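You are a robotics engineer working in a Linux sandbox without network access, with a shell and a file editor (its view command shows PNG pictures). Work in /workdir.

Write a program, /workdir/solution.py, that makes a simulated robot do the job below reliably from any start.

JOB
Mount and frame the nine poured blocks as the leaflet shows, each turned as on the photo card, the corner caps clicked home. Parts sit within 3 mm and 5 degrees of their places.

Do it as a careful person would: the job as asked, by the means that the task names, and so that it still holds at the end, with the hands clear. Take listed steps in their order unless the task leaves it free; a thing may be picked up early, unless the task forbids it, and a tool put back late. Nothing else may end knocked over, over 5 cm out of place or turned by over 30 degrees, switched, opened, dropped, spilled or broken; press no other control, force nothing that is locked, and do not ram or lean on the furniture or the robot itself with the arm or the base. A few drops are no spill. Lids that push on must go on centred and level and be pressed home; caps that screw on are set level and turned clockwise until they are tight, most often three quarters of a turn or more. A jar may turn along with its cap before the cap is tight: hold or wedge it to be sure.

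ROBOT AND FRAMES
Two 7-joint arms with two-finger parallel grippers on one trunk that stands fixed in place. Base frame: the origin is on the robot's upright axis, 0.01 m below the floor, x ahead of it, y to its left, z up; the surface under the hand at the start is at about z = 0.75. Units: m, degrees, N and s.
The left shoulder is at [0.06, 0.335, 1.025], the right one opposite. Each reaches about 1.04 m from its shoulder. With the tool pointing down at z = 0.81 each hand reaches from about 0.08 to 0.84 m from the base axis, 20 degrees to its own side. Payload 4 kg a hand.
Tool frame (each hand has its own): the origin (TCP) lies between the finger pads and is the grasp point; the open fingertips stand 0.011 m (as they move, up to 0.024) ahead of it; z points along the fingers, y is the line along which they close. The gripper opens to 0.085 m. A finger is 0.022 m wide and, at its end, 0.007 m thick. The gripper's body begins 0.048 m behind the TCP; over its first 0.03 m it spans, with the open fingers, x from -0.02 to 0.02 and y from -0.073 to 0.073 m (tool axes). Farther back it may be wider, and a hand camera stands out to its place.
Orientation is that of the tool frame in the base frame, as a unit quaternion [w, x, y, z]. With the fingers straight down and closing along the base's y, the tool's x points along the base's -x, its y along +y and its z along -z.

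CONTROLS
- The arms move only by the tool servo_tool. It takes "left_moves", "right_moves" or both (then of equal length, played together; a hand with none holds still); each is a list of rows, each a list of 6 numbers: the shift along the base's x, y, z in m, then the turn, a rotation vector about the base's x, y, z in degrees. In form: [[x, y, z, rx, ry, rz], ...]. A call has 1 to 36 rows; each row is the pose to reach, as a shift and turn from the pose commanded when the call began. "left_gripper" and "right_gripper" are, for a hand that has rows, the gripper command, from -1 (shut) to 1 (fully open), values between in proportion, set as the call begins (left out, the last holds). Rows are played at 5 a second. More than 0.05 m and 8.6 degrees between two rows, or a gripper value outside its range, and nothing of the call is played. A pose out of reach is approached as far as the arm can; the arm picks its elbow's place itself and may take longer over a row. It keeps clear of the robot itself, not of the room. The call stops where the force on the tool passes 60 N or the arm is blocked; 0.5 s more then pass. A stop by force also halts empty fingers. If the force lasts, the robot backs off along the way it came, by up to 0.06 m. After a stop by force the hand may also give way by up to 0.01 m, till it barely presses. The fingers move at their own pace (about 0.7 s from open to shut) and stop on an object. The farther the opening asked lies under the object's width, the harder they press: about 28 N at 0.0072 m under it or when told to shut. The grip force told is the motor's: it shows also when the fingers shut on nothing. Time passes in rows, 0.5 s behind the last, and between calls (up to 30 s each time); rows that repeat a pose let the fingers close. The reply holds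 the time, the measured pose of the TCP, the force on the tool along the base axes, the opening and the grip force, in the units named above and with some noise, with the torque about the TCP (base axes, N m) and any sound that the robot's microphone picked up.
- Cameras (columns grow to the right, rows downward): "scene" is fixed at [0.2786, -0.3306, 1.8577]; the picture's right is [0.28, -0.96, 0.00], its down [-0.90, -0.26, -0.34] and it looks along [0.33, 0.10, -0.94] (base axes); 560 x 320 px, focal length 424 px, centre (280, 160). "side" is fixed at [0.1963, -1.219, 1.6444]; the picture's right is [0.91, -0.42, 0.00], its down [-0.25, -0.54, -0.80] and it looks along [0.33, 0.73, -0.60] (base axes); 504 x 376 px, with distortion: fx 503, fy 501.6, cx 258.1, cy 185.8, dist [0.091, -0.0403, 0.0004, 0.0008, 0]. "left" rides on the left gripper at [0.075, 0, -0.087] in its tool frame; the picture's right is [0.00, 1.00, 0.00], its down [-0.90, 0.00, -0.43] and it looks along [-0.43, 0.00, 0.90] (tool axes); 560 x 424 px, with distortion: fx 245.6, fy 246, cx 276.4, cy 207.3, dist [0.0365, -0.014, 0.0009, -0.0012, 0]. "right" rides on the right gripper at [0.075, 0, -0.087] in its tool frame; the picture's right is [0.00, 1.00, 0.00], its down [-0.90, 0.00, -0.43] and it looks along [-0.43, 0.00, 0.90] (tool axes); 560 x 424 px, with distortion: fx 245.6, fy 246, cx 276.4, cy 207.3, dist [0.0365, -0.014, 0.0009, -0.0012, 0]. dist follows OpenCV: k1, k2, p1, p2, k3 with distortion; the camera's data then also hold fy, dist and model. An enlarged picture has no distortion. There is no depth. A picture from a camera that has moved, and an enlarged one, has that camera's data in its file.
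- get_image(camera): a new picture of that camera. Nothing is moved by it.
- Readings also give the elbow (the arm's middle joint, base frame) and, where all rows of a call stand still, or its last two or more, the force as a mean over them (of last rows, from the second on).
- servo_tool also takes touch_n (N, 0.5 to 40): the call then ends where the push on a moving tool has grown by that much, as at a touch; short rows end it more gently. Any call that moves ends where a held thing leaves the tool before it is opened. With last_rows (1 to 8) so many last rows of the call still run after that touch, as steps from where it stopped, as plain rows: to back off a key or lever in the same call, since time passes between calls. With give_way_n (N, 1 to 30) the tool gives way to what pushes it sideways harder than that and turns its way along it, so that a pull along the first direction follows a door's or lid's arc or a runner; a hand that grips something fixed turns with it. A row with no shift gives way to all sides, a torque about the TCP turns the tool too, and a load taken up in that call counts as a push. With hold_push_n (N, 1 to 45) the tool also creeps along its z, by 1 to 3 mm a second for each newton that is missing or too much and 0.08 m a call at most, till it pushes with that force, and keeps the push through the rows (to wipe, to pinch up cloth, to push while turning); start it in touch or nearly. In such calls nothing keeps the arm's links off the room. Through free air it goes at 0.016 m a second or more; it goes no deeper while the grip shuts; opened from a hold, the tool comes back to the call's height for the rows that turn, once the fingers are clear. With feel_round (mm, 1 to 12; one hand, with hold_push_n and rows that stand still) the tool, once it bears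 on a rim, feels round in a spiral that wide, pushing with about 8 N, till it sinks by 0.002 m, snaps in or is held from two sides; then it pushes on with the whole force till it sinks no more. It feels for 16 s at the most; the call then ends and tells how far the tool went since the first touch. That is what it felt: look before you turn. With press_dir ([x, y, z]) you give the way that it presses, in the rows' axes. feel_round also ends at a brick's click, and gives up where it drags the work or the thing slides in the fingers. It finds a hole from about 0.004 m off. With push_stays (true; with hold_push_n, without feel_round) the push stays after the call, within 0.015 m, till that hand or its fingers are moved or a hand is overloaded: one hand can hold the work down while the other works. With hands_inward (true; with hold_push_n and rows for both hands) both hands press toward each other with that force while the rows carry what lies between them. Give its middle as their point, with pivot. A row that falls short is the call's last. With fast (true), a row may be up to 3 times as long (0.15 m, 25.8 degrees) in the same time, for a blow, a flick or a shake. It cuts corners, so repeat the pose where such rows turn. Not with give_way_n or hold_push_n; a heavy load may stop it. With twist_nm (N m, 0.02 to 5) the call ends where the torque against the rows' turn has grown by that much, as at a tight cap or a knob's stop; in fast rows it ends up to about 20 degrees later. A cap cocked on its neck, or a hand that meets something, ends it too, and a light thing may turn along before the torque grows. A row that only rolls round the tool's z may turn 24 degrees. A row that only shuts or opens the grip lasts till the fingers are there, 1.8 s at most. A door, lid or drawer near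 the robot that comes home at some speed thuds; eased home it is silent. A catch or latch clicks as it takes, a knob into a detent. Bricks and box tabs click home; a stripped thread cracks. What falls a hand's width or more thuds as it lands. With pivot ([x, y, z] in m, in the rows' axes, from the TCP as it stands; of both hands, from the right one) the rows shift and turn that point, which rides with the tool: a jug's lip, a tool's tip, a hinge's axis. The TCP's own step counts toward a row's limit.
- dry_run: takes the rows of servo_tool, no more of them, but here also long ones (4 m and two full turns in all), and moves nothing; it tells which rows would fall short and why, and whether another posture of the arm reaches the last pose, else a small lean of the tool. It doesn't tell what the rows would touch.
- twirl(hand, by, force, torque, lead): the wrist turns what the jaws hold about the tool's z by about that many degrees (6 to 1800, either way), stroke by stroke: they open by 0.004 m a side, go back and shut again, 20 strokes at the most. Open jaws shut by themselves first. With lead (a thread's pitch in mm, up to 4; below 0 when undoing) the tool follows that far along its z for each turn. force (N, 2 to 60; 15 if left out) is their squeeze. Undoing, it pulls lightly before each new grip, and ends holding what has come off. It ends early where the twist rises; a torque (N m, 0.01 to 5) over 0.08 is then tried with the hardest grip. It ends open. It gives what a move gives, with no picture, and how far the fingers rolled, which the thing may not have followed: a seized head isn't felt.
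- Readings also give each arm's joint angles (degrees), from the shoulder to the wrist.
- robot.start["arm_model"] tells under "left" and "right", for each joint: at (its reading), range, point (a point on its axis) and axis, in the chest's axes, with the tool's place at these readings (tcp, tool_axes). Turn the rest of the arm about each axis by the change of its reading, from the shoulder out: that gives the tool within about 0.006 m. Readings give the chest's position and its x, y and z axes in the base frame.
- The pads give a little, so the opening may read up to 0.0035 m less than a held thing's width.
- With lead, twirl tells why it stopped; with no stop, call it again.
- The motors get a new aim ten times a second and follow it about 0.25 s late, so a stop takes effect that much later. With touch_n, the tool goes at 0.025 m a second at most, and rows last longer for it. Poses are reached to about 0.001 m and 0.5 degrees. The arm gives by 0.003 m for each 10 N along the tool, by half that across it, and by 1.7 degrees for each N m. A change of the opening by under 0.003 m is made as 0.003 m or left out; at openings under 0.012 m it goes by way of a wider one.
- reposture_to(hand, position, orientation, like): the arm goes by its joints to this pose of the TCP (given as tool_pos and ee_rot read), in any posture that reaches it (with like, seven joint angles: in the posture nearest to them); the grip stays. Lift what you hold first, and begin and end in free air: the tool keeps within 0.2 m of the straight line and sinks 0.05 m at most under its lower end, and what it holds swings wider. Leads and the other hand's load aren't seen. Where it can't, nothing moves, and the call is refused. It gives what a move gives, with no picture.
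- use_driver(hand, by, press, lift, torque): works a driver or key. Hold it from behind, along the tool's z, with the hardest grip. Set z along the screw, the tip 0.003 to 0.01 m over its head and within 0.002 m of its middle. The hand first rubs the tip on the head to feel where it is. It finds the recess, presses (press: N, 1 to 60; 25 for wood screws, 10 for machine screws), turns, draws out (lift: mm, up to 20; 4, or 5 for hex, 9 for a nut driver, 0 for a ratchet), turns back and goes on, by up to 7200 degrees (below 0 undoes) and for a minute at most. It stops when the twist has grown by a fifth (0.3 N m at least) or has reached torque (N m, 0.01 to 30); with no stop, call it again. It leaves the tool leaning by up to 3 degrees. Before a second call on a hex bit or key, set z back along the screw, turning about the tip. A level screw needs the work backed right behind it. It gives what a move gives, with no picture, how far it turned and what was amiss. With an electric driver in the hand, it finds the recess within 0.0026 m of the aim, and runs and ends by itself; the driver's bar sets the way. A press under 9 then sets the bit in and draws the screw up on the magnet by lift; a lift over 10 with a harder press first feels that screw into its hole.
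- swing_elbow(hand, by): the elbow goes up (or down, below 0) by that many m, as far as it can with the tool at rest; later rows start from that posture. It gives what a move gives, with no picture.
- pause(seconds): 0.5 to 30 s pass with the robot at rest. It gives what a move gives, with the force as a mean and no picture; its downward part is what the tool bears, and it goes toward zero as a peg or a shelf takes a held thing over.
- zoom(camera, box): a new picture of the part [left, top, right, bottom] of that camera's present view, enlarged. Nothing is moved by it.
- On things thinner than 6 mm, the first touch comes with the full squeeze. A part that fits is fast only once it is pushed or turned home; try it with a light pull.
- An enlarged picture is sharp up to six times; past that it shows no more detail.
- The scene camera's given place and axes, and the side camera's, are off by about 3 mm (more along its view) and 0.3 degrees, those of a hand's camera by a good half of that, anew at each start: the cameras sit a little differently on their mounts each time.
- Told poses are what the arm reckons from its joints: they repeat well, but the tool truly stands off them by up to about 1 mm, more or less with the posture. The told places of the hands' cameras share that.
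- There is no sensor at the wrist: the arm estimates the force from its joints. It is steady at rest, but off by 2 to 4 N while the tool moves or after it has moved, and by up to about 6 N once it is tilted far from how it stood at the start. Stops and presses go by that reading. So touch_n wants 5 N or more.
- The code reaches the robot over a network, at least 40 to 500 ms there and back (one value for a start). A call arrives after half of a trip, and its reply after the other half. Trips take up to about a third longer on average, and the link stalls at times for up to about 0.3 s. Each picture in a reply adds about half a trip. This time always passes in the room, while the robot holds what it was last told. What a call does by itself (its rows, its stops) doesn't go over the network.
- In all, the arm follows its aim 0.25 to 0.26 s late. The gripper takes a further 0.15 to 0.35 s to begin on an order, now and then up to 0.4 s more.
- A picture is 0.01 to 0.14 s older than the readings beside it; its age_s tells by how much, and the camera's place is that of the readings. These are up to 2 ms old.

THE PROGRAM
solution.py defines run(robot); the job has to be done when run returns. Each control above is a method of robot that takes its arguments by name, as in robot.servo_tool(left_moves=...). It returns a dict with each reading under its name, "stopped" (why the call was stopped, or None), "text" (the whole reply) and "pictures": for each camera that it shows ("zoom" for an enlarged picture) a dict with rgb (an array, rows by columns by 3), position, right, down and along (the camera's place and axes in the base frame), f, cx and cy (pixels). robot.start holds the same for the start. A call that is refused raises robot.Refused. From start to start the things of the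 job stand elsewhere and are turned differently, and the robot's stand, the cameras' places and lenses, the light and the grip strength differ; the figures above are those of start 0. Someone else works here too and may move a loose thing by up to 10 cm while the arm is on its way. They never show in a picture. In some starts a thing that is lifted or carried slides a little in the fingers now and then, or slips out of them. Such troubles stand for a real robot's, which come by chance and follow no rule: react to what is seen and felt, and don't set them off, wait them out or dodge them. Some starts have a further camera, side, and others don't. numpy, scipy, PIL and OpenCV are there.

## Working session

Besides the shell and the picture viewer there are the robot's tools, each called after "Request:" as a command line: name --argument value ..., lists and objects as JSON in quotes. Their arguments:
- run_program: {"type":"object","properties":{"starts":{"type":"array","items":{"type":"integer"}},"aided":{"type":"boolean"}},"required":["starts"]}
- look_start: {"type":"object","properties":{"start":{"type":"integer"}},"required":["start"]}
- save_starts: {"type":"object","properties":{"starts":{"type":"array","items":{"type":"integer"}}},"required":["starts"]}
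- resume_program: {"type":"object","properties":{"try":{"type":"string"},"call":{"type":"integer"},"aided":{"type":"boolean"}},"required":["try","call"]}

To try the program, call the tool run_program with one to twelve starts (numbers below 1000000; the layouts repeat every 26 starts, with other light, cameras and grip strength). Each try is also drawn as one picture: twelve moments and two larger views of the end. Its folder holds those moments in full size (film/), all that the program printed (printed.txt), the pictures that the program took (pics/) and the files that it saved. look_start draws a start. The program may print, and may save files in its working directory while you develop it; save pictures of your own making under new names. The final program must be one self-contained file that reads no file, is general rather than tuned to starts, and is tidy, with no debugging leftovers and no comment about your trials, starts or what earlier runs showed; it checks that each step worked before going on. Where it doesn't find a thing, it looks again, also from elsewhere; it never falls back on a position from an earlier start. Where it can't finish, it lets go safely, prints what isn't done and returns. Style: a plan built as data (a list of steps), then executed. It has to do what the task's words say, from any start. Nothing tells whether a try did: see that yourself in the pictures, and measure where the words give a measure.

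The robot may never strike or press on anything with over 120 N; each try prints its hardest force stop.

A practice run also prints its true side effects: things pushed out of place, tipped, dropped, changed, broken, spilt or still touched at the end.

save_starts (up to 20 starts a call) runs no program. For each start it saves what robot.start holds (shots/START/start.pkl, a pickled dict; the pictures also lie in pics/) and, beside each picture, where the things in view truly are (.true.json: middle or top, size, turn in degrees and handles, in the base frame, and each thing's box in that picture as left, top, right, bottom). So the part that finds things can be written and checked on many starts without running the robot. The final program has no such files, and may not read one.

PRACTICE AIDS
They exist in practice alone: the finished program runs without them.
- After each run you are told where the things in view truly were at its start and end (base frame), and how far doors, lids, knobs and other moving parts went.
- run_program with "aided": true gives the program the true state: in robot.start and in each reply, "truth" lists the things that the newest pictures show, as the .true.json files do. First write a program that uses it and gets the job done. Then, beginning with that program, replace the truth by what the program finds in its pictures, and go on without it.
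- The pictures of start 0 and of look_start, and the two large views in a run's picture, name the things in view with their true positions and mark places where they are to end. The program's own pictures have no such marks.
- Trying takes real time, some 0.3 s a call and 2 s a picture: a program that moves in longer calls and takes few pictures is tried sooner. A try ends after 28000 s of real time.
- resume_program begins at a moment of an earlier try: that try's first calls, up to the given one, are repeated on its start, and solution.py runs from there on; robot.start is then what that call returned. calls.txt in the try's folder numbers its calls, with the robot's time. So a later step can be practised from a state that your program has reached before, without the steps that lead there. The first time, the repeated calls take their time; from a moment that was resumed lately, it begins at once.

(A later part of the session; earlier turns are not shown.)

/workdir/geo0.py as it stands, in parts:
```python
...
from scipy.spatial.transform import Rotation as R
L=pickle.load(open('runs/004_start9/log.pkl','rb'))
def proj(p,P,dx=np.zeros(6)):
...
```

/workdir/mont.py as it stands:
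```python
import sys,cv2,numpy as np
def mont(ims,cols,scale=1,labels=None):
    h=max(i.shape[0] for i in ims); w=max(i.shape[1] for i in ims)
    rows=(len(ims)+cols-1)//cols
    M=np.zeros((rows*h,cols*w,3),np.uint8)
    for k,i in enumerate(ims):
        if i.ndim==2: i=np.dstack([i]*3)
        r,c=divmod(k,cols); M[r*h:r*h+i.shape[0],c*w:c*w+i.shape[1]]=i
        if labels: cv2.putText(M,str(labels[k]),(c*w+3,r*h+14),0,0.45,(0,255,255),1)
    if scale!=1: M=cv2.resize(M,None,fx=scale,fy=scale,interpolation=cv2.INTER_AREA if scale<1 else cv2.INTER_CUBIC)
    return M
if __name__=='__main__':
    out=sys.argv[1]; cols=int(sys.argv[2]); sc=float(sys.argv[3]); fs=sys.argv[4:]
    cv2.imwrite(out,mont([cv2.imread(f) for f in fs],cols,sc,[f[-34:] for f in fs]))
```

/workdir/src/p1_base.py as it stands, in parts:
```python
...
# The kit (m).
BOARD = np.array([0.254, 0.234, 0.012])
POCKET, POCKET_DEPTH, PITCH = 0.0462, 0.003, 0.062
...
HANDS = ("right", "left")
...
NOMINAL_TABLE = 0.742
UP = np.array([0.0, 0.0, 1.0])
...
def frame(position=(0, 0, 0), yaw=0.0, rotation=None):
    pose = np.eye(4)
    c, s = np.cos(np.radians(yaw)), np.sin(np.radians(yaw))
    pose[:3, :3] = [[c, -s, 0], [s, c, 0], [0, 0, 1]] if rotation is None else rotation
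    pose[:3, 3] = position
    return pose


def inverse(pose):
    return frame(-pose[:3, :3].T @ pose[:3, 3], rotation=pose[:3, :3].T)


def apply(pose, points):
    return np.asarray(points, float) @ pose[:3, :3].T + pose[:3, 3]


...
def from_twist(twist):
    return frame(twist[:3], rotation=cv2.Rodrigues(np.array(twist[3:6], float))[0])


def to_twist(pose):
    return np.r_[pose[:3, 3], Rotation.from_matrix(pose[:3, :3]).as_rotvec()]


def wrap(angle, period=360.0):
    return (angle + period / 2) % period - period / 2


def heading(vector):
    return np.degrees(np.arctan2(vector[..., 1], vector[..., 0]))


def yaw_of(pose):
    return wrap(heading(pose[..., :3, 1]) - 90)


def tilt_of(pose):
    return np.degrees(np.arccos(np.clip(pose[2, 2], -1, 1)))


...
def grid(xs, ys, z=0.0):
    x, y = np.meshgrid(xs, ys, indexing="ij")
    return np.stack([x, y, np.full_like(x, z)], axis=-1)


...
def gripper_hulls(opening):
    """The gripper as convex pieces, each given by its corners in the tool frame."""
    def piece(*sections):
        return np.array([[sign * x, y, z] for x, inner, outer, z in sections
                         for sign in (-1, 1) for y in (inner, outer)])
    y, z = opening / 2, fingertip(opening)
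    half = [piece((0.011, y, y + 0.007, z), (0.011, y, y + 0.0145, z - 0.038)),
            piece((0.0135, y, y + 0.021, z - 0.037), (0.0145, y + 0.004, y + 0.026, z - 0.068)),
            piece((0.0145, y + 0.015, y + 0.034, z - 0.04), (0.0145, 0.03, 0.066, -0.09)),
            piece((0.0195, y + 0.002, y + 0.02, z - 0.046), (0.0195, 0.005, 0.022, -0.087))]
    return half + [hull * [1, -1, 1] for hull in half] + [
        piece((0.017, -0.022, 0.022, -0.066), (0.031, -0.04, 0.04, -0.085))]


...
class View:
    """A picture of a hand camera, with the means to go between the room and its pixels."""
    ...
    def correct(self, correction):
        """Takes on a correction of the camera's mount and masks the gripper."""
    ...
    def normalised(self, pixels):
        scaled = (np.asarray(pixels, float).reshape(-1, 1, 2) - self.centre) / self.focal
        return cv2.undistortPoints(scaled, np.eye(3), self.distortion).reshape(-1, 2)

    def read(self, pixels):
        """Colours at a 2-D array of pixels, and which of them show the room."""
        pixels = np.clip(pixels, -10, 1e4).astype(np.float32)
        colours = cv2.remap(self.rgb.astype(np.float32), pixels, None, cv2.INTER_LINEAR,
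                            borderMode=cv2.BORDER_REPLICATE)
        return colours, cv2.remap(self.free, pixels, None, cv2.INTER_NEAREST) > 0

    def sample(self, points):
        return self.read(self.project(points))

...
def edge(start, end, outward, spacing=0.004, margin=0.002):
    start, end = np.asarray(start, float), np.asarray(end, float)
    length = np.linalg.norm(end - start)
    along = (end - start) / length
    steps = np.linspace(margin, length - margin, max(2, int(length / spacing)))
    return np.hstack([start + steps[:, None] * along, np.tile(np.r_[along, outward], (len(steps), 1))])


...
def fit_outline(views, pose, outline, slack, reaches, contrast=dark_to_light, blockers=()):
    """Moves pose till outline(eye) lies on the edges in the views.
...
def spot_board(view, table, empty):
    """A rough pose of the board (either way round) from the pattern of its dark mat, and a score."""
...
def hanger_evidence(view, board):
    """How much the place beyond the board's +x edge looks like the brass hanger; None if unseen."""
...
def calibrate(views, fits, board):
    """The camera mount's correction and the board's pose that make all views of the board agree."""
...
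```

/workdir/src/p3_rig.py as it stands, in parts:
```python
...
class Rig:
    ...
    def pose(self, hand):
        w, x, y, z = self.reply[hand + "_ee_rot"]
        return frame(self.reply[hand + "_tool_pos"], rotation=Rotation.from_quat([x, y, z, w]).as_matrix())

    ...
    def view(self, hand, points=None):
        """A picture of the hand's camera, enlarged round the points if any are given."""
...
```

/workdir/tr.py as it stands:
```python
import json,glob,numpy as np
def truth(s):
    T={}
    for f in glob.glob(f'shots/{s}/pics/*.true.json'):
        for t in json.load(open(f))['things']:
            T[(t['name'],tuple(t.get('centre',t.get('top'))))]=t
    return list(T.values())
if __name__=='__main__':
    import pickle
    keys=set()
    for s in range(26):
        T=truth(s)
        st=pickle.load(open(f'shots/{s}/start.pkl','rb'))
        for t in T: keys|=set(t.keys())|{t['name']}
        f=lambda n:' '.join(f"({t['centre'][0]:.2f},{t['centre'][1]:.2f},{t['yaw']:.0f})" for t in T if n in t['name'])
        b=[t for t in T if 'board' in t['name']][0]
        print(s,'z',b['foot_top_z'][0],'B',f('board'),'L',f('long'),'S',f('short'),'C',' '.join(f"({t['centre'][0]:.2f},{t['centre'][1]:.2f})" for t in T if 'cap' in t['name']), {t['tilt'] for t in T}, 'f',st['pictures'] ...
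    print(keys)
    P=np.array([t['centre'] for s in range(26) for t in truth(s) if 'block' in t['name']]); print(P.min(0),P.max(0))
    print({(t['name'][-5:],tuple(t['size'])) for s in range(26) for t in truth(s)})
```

```bash
cd /workdir; cat > dev.py <<'E'
import pickle,glob,json,cv2,numpy as np,os,sys,re
from mont import mont
np.set_printoptions(precision=3,suppress=True,linewidth=200)
def source(): return ''.join(open(f).read() for f in sorted(glob.glob('/workdir/src/p*.py')))
open('/tmp/lib.py','w').write(source()); sys.path.insert(0,'/tmp'); sys.dont_write_bytecode=True
import lib
from lib import *
def load(run):
    log=pickle.load(open(run+'/rec.pkl','rb'))
    files=sorted((f for f in glob.glob(run+'/pics/*.png') if not os.path.basename(f).startswith('000_')),key=lambda f:int(os.path.basename(f).split('_')[0]))
    k=0
    for n,a,o in log:
        if isinstance(o,str): continue
        for c,p in o['pictures'].items():
            if n=='start': p['file']=f'{run}/pics/000_{c}.png'
            else: p['file']=files[k] if k<len(files) else None; k+=1
    return log
def fill(p):
    p=dict(p); p['rgb']=cv2.imread(p['file'])[...,::-1].copy(); return p
def views(run):
    out=[];st=None
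    for i,(n,a,o) in enumerate(load(run)):
        if isinstance(o,str): continue
        if 'left_tool_pos' in o: st=o
        if n in('zoom','get_image') and a['camera'] in HANDS:
            h=a['camera']; w,x,y,z=st[h+'_ee_rot']
            v=View(fill(list(o['pictures'].values())[0]),frame(st[h+'_tool_pos'],rotation=Rotation.from_quat([x,y,z,w]).as_matrix()),st[h+'_width'],np.eye(4))
            v.hand=h; v.truth=o.get('truth'); v.call=i; out.append(v)
    return out
def save(ims,cols,sc=1,labels=None): cv2.imwrite('/tmp/m.png',mont([np.clip(i,0,255).astype(np.uint8)[...,::-1] if i.ndim==3 else np.clip(i,0,255).astype(np.uint8) for i in ims],cols,sc,labels))
E
python3 - <<'E'
from dev import *
V=views('runs/006_start13')
ims=[]
for v in V:
    im=v.rgb.copy(); im[cv2.morphologyEx(v.free,cv2.MORPH_GRADIENT,np.ones((2,2)))>0]=(0,255,0); ims.append(im)
L=pickle.load(open('runs/005_start9/log.pkl','rb'))
for l in L[1:2]:
    st=l[4];h='right';w,x,y,z=st[h+'_ee_rot']
    v=View(l[2],frame(st[h+'_tool_pos'],rotation=Rotation.from_quat([x,y,z,w]).as_matrix()),st[h+'_width'],np.eye(4))
    im=v.rgb.copy(); im[cv2.morphologyEx(v.free,cv2.MORPH_GRADIENT,np.ones((2,2)))>0]=(0,255,0); ims.append(im)
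save(ims,5,0.7)
E
```

```text
(no output)
```

View /tmp/m.png

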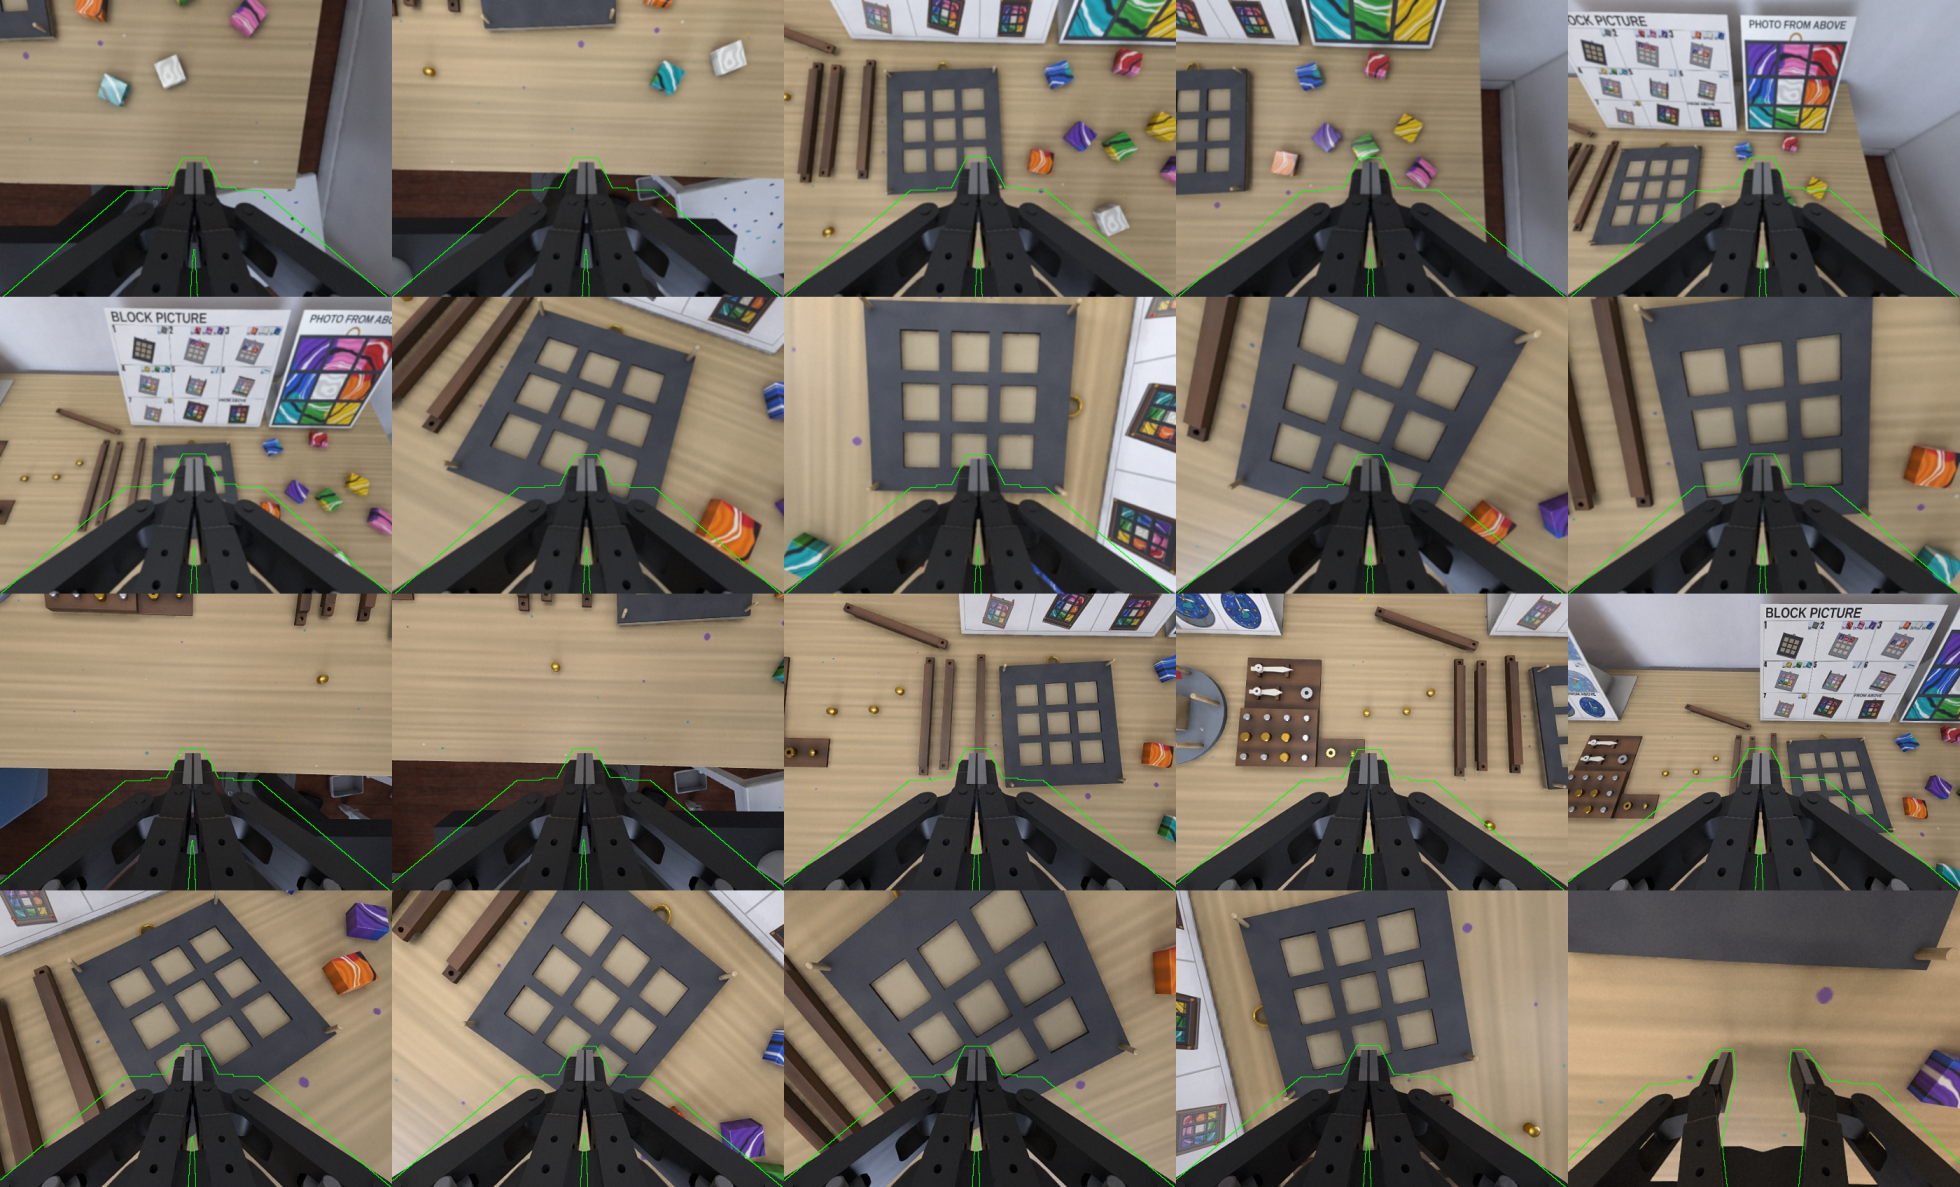

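```bash
cd /workdir; sed -i 's/piece((0.0145, y + 0.015, y + 0.034, z - 0.04), (0.0145, 0.03, 0.066, -0.09))/piece((0.0135, y + 0.015, y + 0.03, z - 0.046), (0.0145, 0.03, 0.068, -0.09))/' src/p1_base.py; cat > t_board.py <<'E'
from dev import *
import tr,time
out={}
for s in (0,4,5,7,11,13,15,19,22,23):
    V=views(f'runs/006_start{s}'); t=[t for t in tr.truth(s) if 'board' in t['name']][0]
    t0=time.time()
    sp=[spot_board(v,NOMINAL_TABLE,range(9)) for v in (V[0],V[2],V[5],V[12])]
    b=max(sp,key=lambda a:a[0]); v=(V[0],V[2],V[5],V[12])[[a[0] for a in sp].index(b[0])]
    f=fit_outline([v],b[1],board_outline,[.01,.01,.015,.3,.3,3],(0.007,0.004,0.002))
    print(s,np.array([a[0] for a in sp]),round(f.share,2),'hanger',[np.round([e for e in (hanger_evidence(v,f.pose@frame(yaw=a)) for v in V[:10]) if e is not None],2) for a in (0,180)],round(time.time()-t0,1))
    for h,idx in (('right',[2,6,7,8,9]),('left',[12,15,16,17,18])):
        vs=[V[i] for i in idx]
        fs=[fit_outline([v],f.pose,board_outline,[.01,.01,.01,2,2,2],(0.005,0.002,0.001)) for v in vs]
        D,B=calibrate(vs,fs,f.pose)
        for v in V:
            if v.hand==h: v.correct(D)
        res=np.array([to_twist(inverse(B)@fit_outline([v],B,board_outline,[.01,.01,.01,.01,.01,2],(0.002,0.001)).pose) for v in vs])*1000
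        print('  ',h,min(f.share for f in fs).round(2),(to_twist(D)*1000).round(1),'B',((B[:3,3]-[*t['centre'][:2],t['foot_top_z'][0]])*1000).round(1),round(wrap(yaw_of(B)-t['yaw']-90),2),'rms',res.std(0)[[0,1,2,5]].round(2))
        out[s,h]=(D,B)
pickle.dump(out,open('cal.pkl','wb'))
E
python3 t_board.py
```

```text
0 [0.56  0.208 0.169 0.463] 0.86 hanger [array([0.01, 0.01, 0.01, 0.01], dtype=float32), array([0.02, 0.02, 0.02, 0.02], dtype=float32)] 0.8
   right 0.57 [-1.1  1.3 -0.1 -1.8  0.9 -1.4] B [11.6 -0.8  1.9] -89.33 rms [0.5  0.13 1.67 4.37]
   left 0.65 [-3.3 -1.3  0.3 -2.3 -0.3  1. ] B [11.9 -0.7  2.4] -89.47 rms [0.1  0.11 0.15 0.33]
4 [0.157 0.553 0.181 0.643] 0.96 hanger [array([0.32, 0.26, 0.66, 0.48], dtype=float32), array([0.01, 0.01], dtype=float32)] 0.7
   right 0.93 [-1.3  0.1  1.2 -2.9  0.2 -0.6] B [-11.7  -1.3   4. ] 0.18 rms [0.2  0.3  0.33 0.29]
   left 0.61 [-1.3 -2.6  4.6 -1.9 -4.3  1.1] B [-12.1  -1.8   2.2] 0.17 rms [0.31 0.43 0.24 0.21]
5 [0.171 0.382 0.167 0.365] 0.4 hanger [array([0.14, 0.14, 0.15, 0.06, 0.18], dtype=float32), array([0.03, 0.01, 0.01, 0.01, 0.01, 0.01], dtype=float32)] 0.7
   right 0.24 [  3.2  -3.1  -3.2  -8.4 -13.9  -7. ] B [14.4 -2.9 10.8] -89.68 rms [0.66 0.8  2.54 1.01]
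   left 0.11 [-1.2 -1.3 -3.8 -5.2  3.4  2.8] B [14.3 -2.8 13.9] -90.14 rms [1.01 1.71 2.86 2.62]
7 [0.328 0.513 0.162 0.775] 0.93 hanger [array([0.28, 0.31, 0.23, 0.39, 0.45], dtype=float32), array([0.01, 0.01, 0.01, 0.01], dtype=float32)] 0.8
   right 0.93 [-0.  -0.2 -0.6  1.6  1.  -0.8] B [-11.4  -1.    2.9] 0.05 rms [0.36 0.27 0.5  0.44]
   left 0.93 [-0.9 -1.5 -0.3 -1.5 -2.8  5.3] B [-11.4  -2.    2.4] -0.02 rms [0.09 0.06 0.2  0.09]
11 [0.175 0.726 0.151 0.574] 0.9 hanger [array([0.37, 0.26, 0.58, 0.51], dtype=float32), array([0.01, 0.01], dtype=float32)] 0.8
   right 0.9 [-0.6  0.7 -2.1  1.4  0.   0.2] B [-11.6  -2.    2.2] -0.32 rms [0.12 0.21 0.17 0.28]
   left 0.94 [ 0.3 -1.3  2.4 -0.1  2.4 -2.1] B [-12.   -2.1   2.9] -0.12 rms [0.11 0.05 0.09 0.18]
13 [0.133 0.756 0.307 0.837] 0.98 hanger [array([0.31, 0.34, 0.21, 0.21, 0.62, 0.46], dtype=float32), array([0.02, 0.03, 0.01], dtype=float32)] 0.8
   right 0.94 [-1.   0.4 -0.6  1.3  2.5 -0. ] B [-11.2  -0.2   2.6] -0.67 rms [0.03 0.24 0.2  0.3 ]
   left 0.95 [-0.2  1.1 -1.3  1.   0.2 -3.4] B [-12.3   0.6   3.1] -0.34 rms [0.28 0.33 0.24 0.93]
15 [0.219 0.496 0.162 0.755] 0.9 hanger [array([0.3 , 0.23, 0.22, 0.4 , 0.46], dtype=float32), array([0.01, 0.01, 0.01], dtype=float32)] 0.8
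   right 0.94 [-0.9  0.  -4.   4.9 -1.2  4.8] B [-11.8   0.7   1.3] 0.33 rms [0.13 0.21 0.24 0.19]
   left 0.9 [-1.1  1.1 -0.9  2.7  1.7 -0.4] B [-12.    1.9   3. ] 0.61 rms [0.07 0.16 0.19 0.28]
19 [0.205 0.671 0.21  0.789] 0.94 hanger [array([0.33, 0.39, 0.26, 0.4 , 0.48], dtype=float32), array([0.01, 0.01, 0.01, 0.01], dtype=float32)] 0.8
   right 0.94 [ 0.7  1.4 -4.4 -0.8  2.1 -0.5] B [-11.6   2.2   3.1] -0.39 rms [0.17 0.22 0.36 0.36]
   left 0.94 [-1.1 -1.4  1.8 -0.7  0.5 -1.5] B [-10.7   2.3   3.3] -0.48 rms [0.17 0.33 0.2  0.61]
22 [0.336 0.593 0.166 0.701] 0.99 hanger [array([0.34, 0.41, 0.27, 0.75, 0.5 ], dtype=float32), array([0.01, 0.01, 0.01, 0.01], dtype=float32)] 0.8
   right 0.94 [-0.9 -0.3 -0.9 -1.1  2.6  0.2] B [-11.4   1.7   2.5] -0.18 rms [0.06 0.14 0.07 0.12]
   left 0.95 [-0.8 -0.6  1.8  2.5  0.4 -0.9] B [-12.4   0.9   0.1] -0.28 rms [0.24 0.43 0.13 0.61]
23 [0.14  0.667 0.16  0.488] 0.89 hanger [array([0.42, 0.3 , 0.55, 0.54], dtype=float32), array([0.02, 0.02], dtype=float32)] 0.7
   right 0.89 [ 1.3  0.2  4.8 -1.1 -1.5  2.3] B [-10.7  -1.6   2.5] -0.45 rms [0.12 0.37 0.19 0.31]
   left 0.94 [-1.6 -1.2  4.5 -1.6 -1.1  3. ] B [-9.9 -1.5  2.9] -0.49 rms [0.27 0.35 0.57 0.14]
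```

```bash
cd /workdir; sed -i 's/^BOARD = np.array(\[0.254, 0.234, 0.012\])/BOARD = np.array([0.254, 0.234, 0.015])/' src/p1_base.py; python3 - <<'E'
from dev import *
ims=[];lab=[]
for s,ks in ((0,(2,4,12,13)),(5,(2,4,12,13)),(4,(2,4,12,16)),(23,(3,4,12,13)),(22,(3,4,12,14))):
    V=views(f'runs/006_start{s}')
    for k in ks: ims.append(V[k].rgb[:330]); lab.append(f'{s}/{k}')
save(ims,4,0.85,lab)
E
```

```text
(no output)
```

View /tmp/m.png

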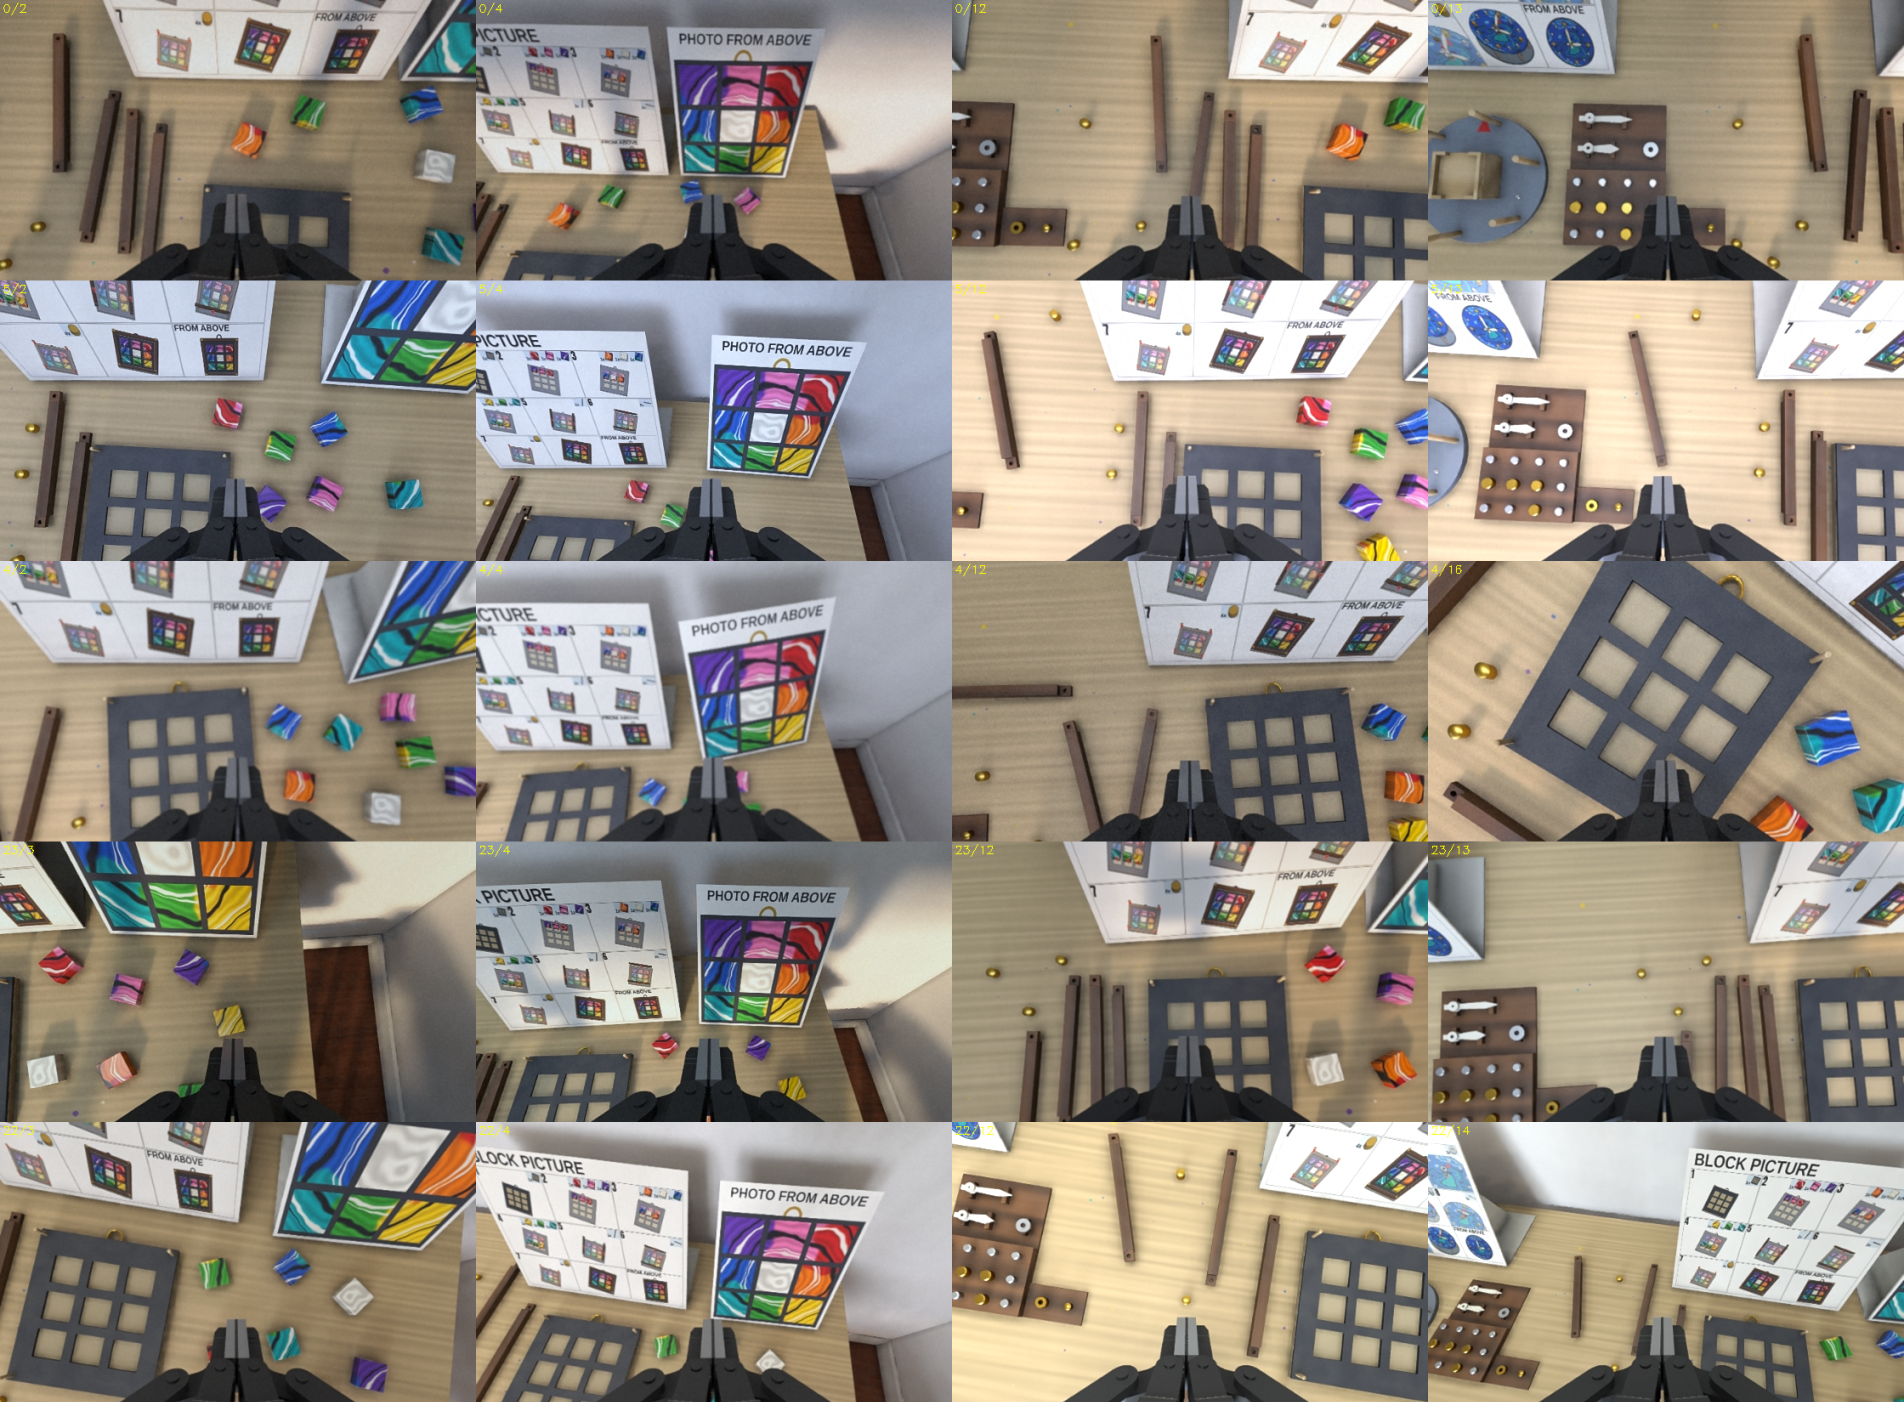

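```bash
cd /workdir; cat > src/p2_card.py <<'E'
# ---------------------------------------------------------------- the photo card

def spot_photo(view):
    """The corners (pixels, clockwise from top left) of the largest colourful four-sided patch."""
    low, high = view.rgb.min(2), view.rgb.max(2)
    hue = cv2.cvtColor(view.rgb, cv2.COLOR_RGB2HSV)[..., 0]
    vivid = (high - low > 0.45 * high) & (high > 60)
    best, corners = 60, None
    for level in range(50, 200, 12):
        mask = cv2.morphologyEx(((low < level) & (view.free > 0)).astype(np.uint8), cv2.MORPH_OPEN, np.ones((3, 3)))
        for contour in cv2.findContours(mask, cv2.RETR_LIST, cv2.CHAIN_APPROX_SIMPLE)[0]:
            area = cv2.contourArea(contour)
            quad = cv2.approxPolyDP(cv2.convexHull(contour), 0.13 * np.sqrt(area), True)[:, 0]
            if area < 3000 or len(quad) != 4:
                continue
            inside, filled = np.zeros((2, *mask.shape), np.uint8)
            cv2.fillConvexPoly(inside, quad, 1)
            cv2.drawContours(filled, [contour], 0, 1, -1)
            likeness = (inside & filled).sum() / (inside | filled).sum()
            hues = np.sort(np.histogram(hue[(inside > 0) & vivid], 6, (0, 180))[0])
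            score = hues[:4].sum() * likeness ** 8
            if likeness > 0.9 and score > best:
                quad = quad[np.argsort(heading(quad - quad.mean(0)))]
                best, corners = score, quad.astype(float)
    return corners


E
cat > t_card.py <<'E'
from dev import *
cal=pickle.load(open('cal.pkl','rb')); ims=[]
for s in (0,4,5,7,11,13,15,19,22,23):
    V=views(f'runs/006_start{s}'); v=V[4]; v.correct(cal[s,'right'][0])
    q=spot_photo(v); q2=spot_photo(V[5])
    ok,r,t=cv2.solvePnP(np.array([[1,1,0],[1,-1,0],[-1,-1,0],[-1,1,0]])*0.1,v.normalised(q),np.eye(3),None,flags=cv2.SOLVEPNP_IPPE)
    P=v.pose@from_twist(np.r_[t.ravel(),r.ravel()])
    def ol(eye): return np.vstack([edge(0.1*(n-np.cross(UP,n)),0.1*(n+np.cross(UP,n)),n) for n in np.array([[1,0,0],[-1,0,0],[0,1,0],[0,-1,0]])])
    f=fit_outline([v],P,ol,[.02,.02,.02,10,10,10],(.004,.002)); P=f.pose
    G=grid(np.linspace(.11,-.11,440),np.linspace(.11,-.11,440)); a=v.sample(apply(P,G))[0]; best=[]
    for k in np.arange(.9,1.3,.005):
        b,seen=V[3].sample(v.eye+(apply(P,G[::4,::4])-v.eye)*k); best.append((np.corrcoef(a[::4,::4][seen].ravel(),b[seen].ravel())[0,1] if seen.sum()>300 else 0,k))
    k=max(best)[1]
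    print(s,q2 is not None,round(f.share,2),round(tilt_of(P),1),round(yaw_of(P)),round(k*.2,4),v.eye+(apply(P,[-.1,0,0])-v.eye)*k-[0,0,cal[s,'right'][1][2,3]-.003])
    ims.append(a)
m=np.mean(ims,0)
L=pickle.load(open('runs/004_start9/log.pkl','rb')); v=View(L[13][2],np.eye(4),.085,np.eye(4))
o=v.sample(apply(frame([.506,-.404,.755],123+90),grid(np.linspace(.03,-.03,440),np.linspace(.03,-.03,440))))[0]
save([m,ims[3],o],3,1.3)
d=(m.max(2)-m.min(2)<25)&(m.max(2)<110)
for ax in (0,1):
    p=d[30:410].mean(0) if ax==0 else d[:,30:410].mean(1); print((np.nonzero(np.diff(p>0.5))[0]+.5-219.5)/439*.22/.2)
E
python3 t_card.py
```

```text
0 False 1.0 59.8 -1 0.245 [ 0.838 -0.53   0.015]
4 False 0.78 62.5 8 0.234 [ 0.808 -0.436  0.027]
5 False 1.0 59.3 -4 0.254 [ 0.812 -0.405 -0.015]
7 True 1.0 59.7 3 0.248 [ 0.857 -0.491  0.008]
11 True 1.0 59.8 10 0.249 [ 0.935 -0.207  0.007]
13 True 1.0 59.8 -1 0.247 [ 0.902 -0.427  0.01 ]
15 False 1.0 59.8 -5 0.259 [ 0.836 -0.503 -0.013]
19 True 1.0 59.9 -12 0.258 [ 0.801 -0.551 -0.01 ]
22 True 1.0 60.0 -6 0.248 [ 0.782 -0.618  0.01 ]
23 False 1.0 59.9 -2 0.244 [ 0.828 -0.33   0.018]
[-0.544 -0.496 -0.484 -0.173 -0.148  0.148  0.178  0.474  0.496]
[-0.496 -0.474 -0.175 -0.148  0.153  0.175  0.484  0.499  0.539]
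```

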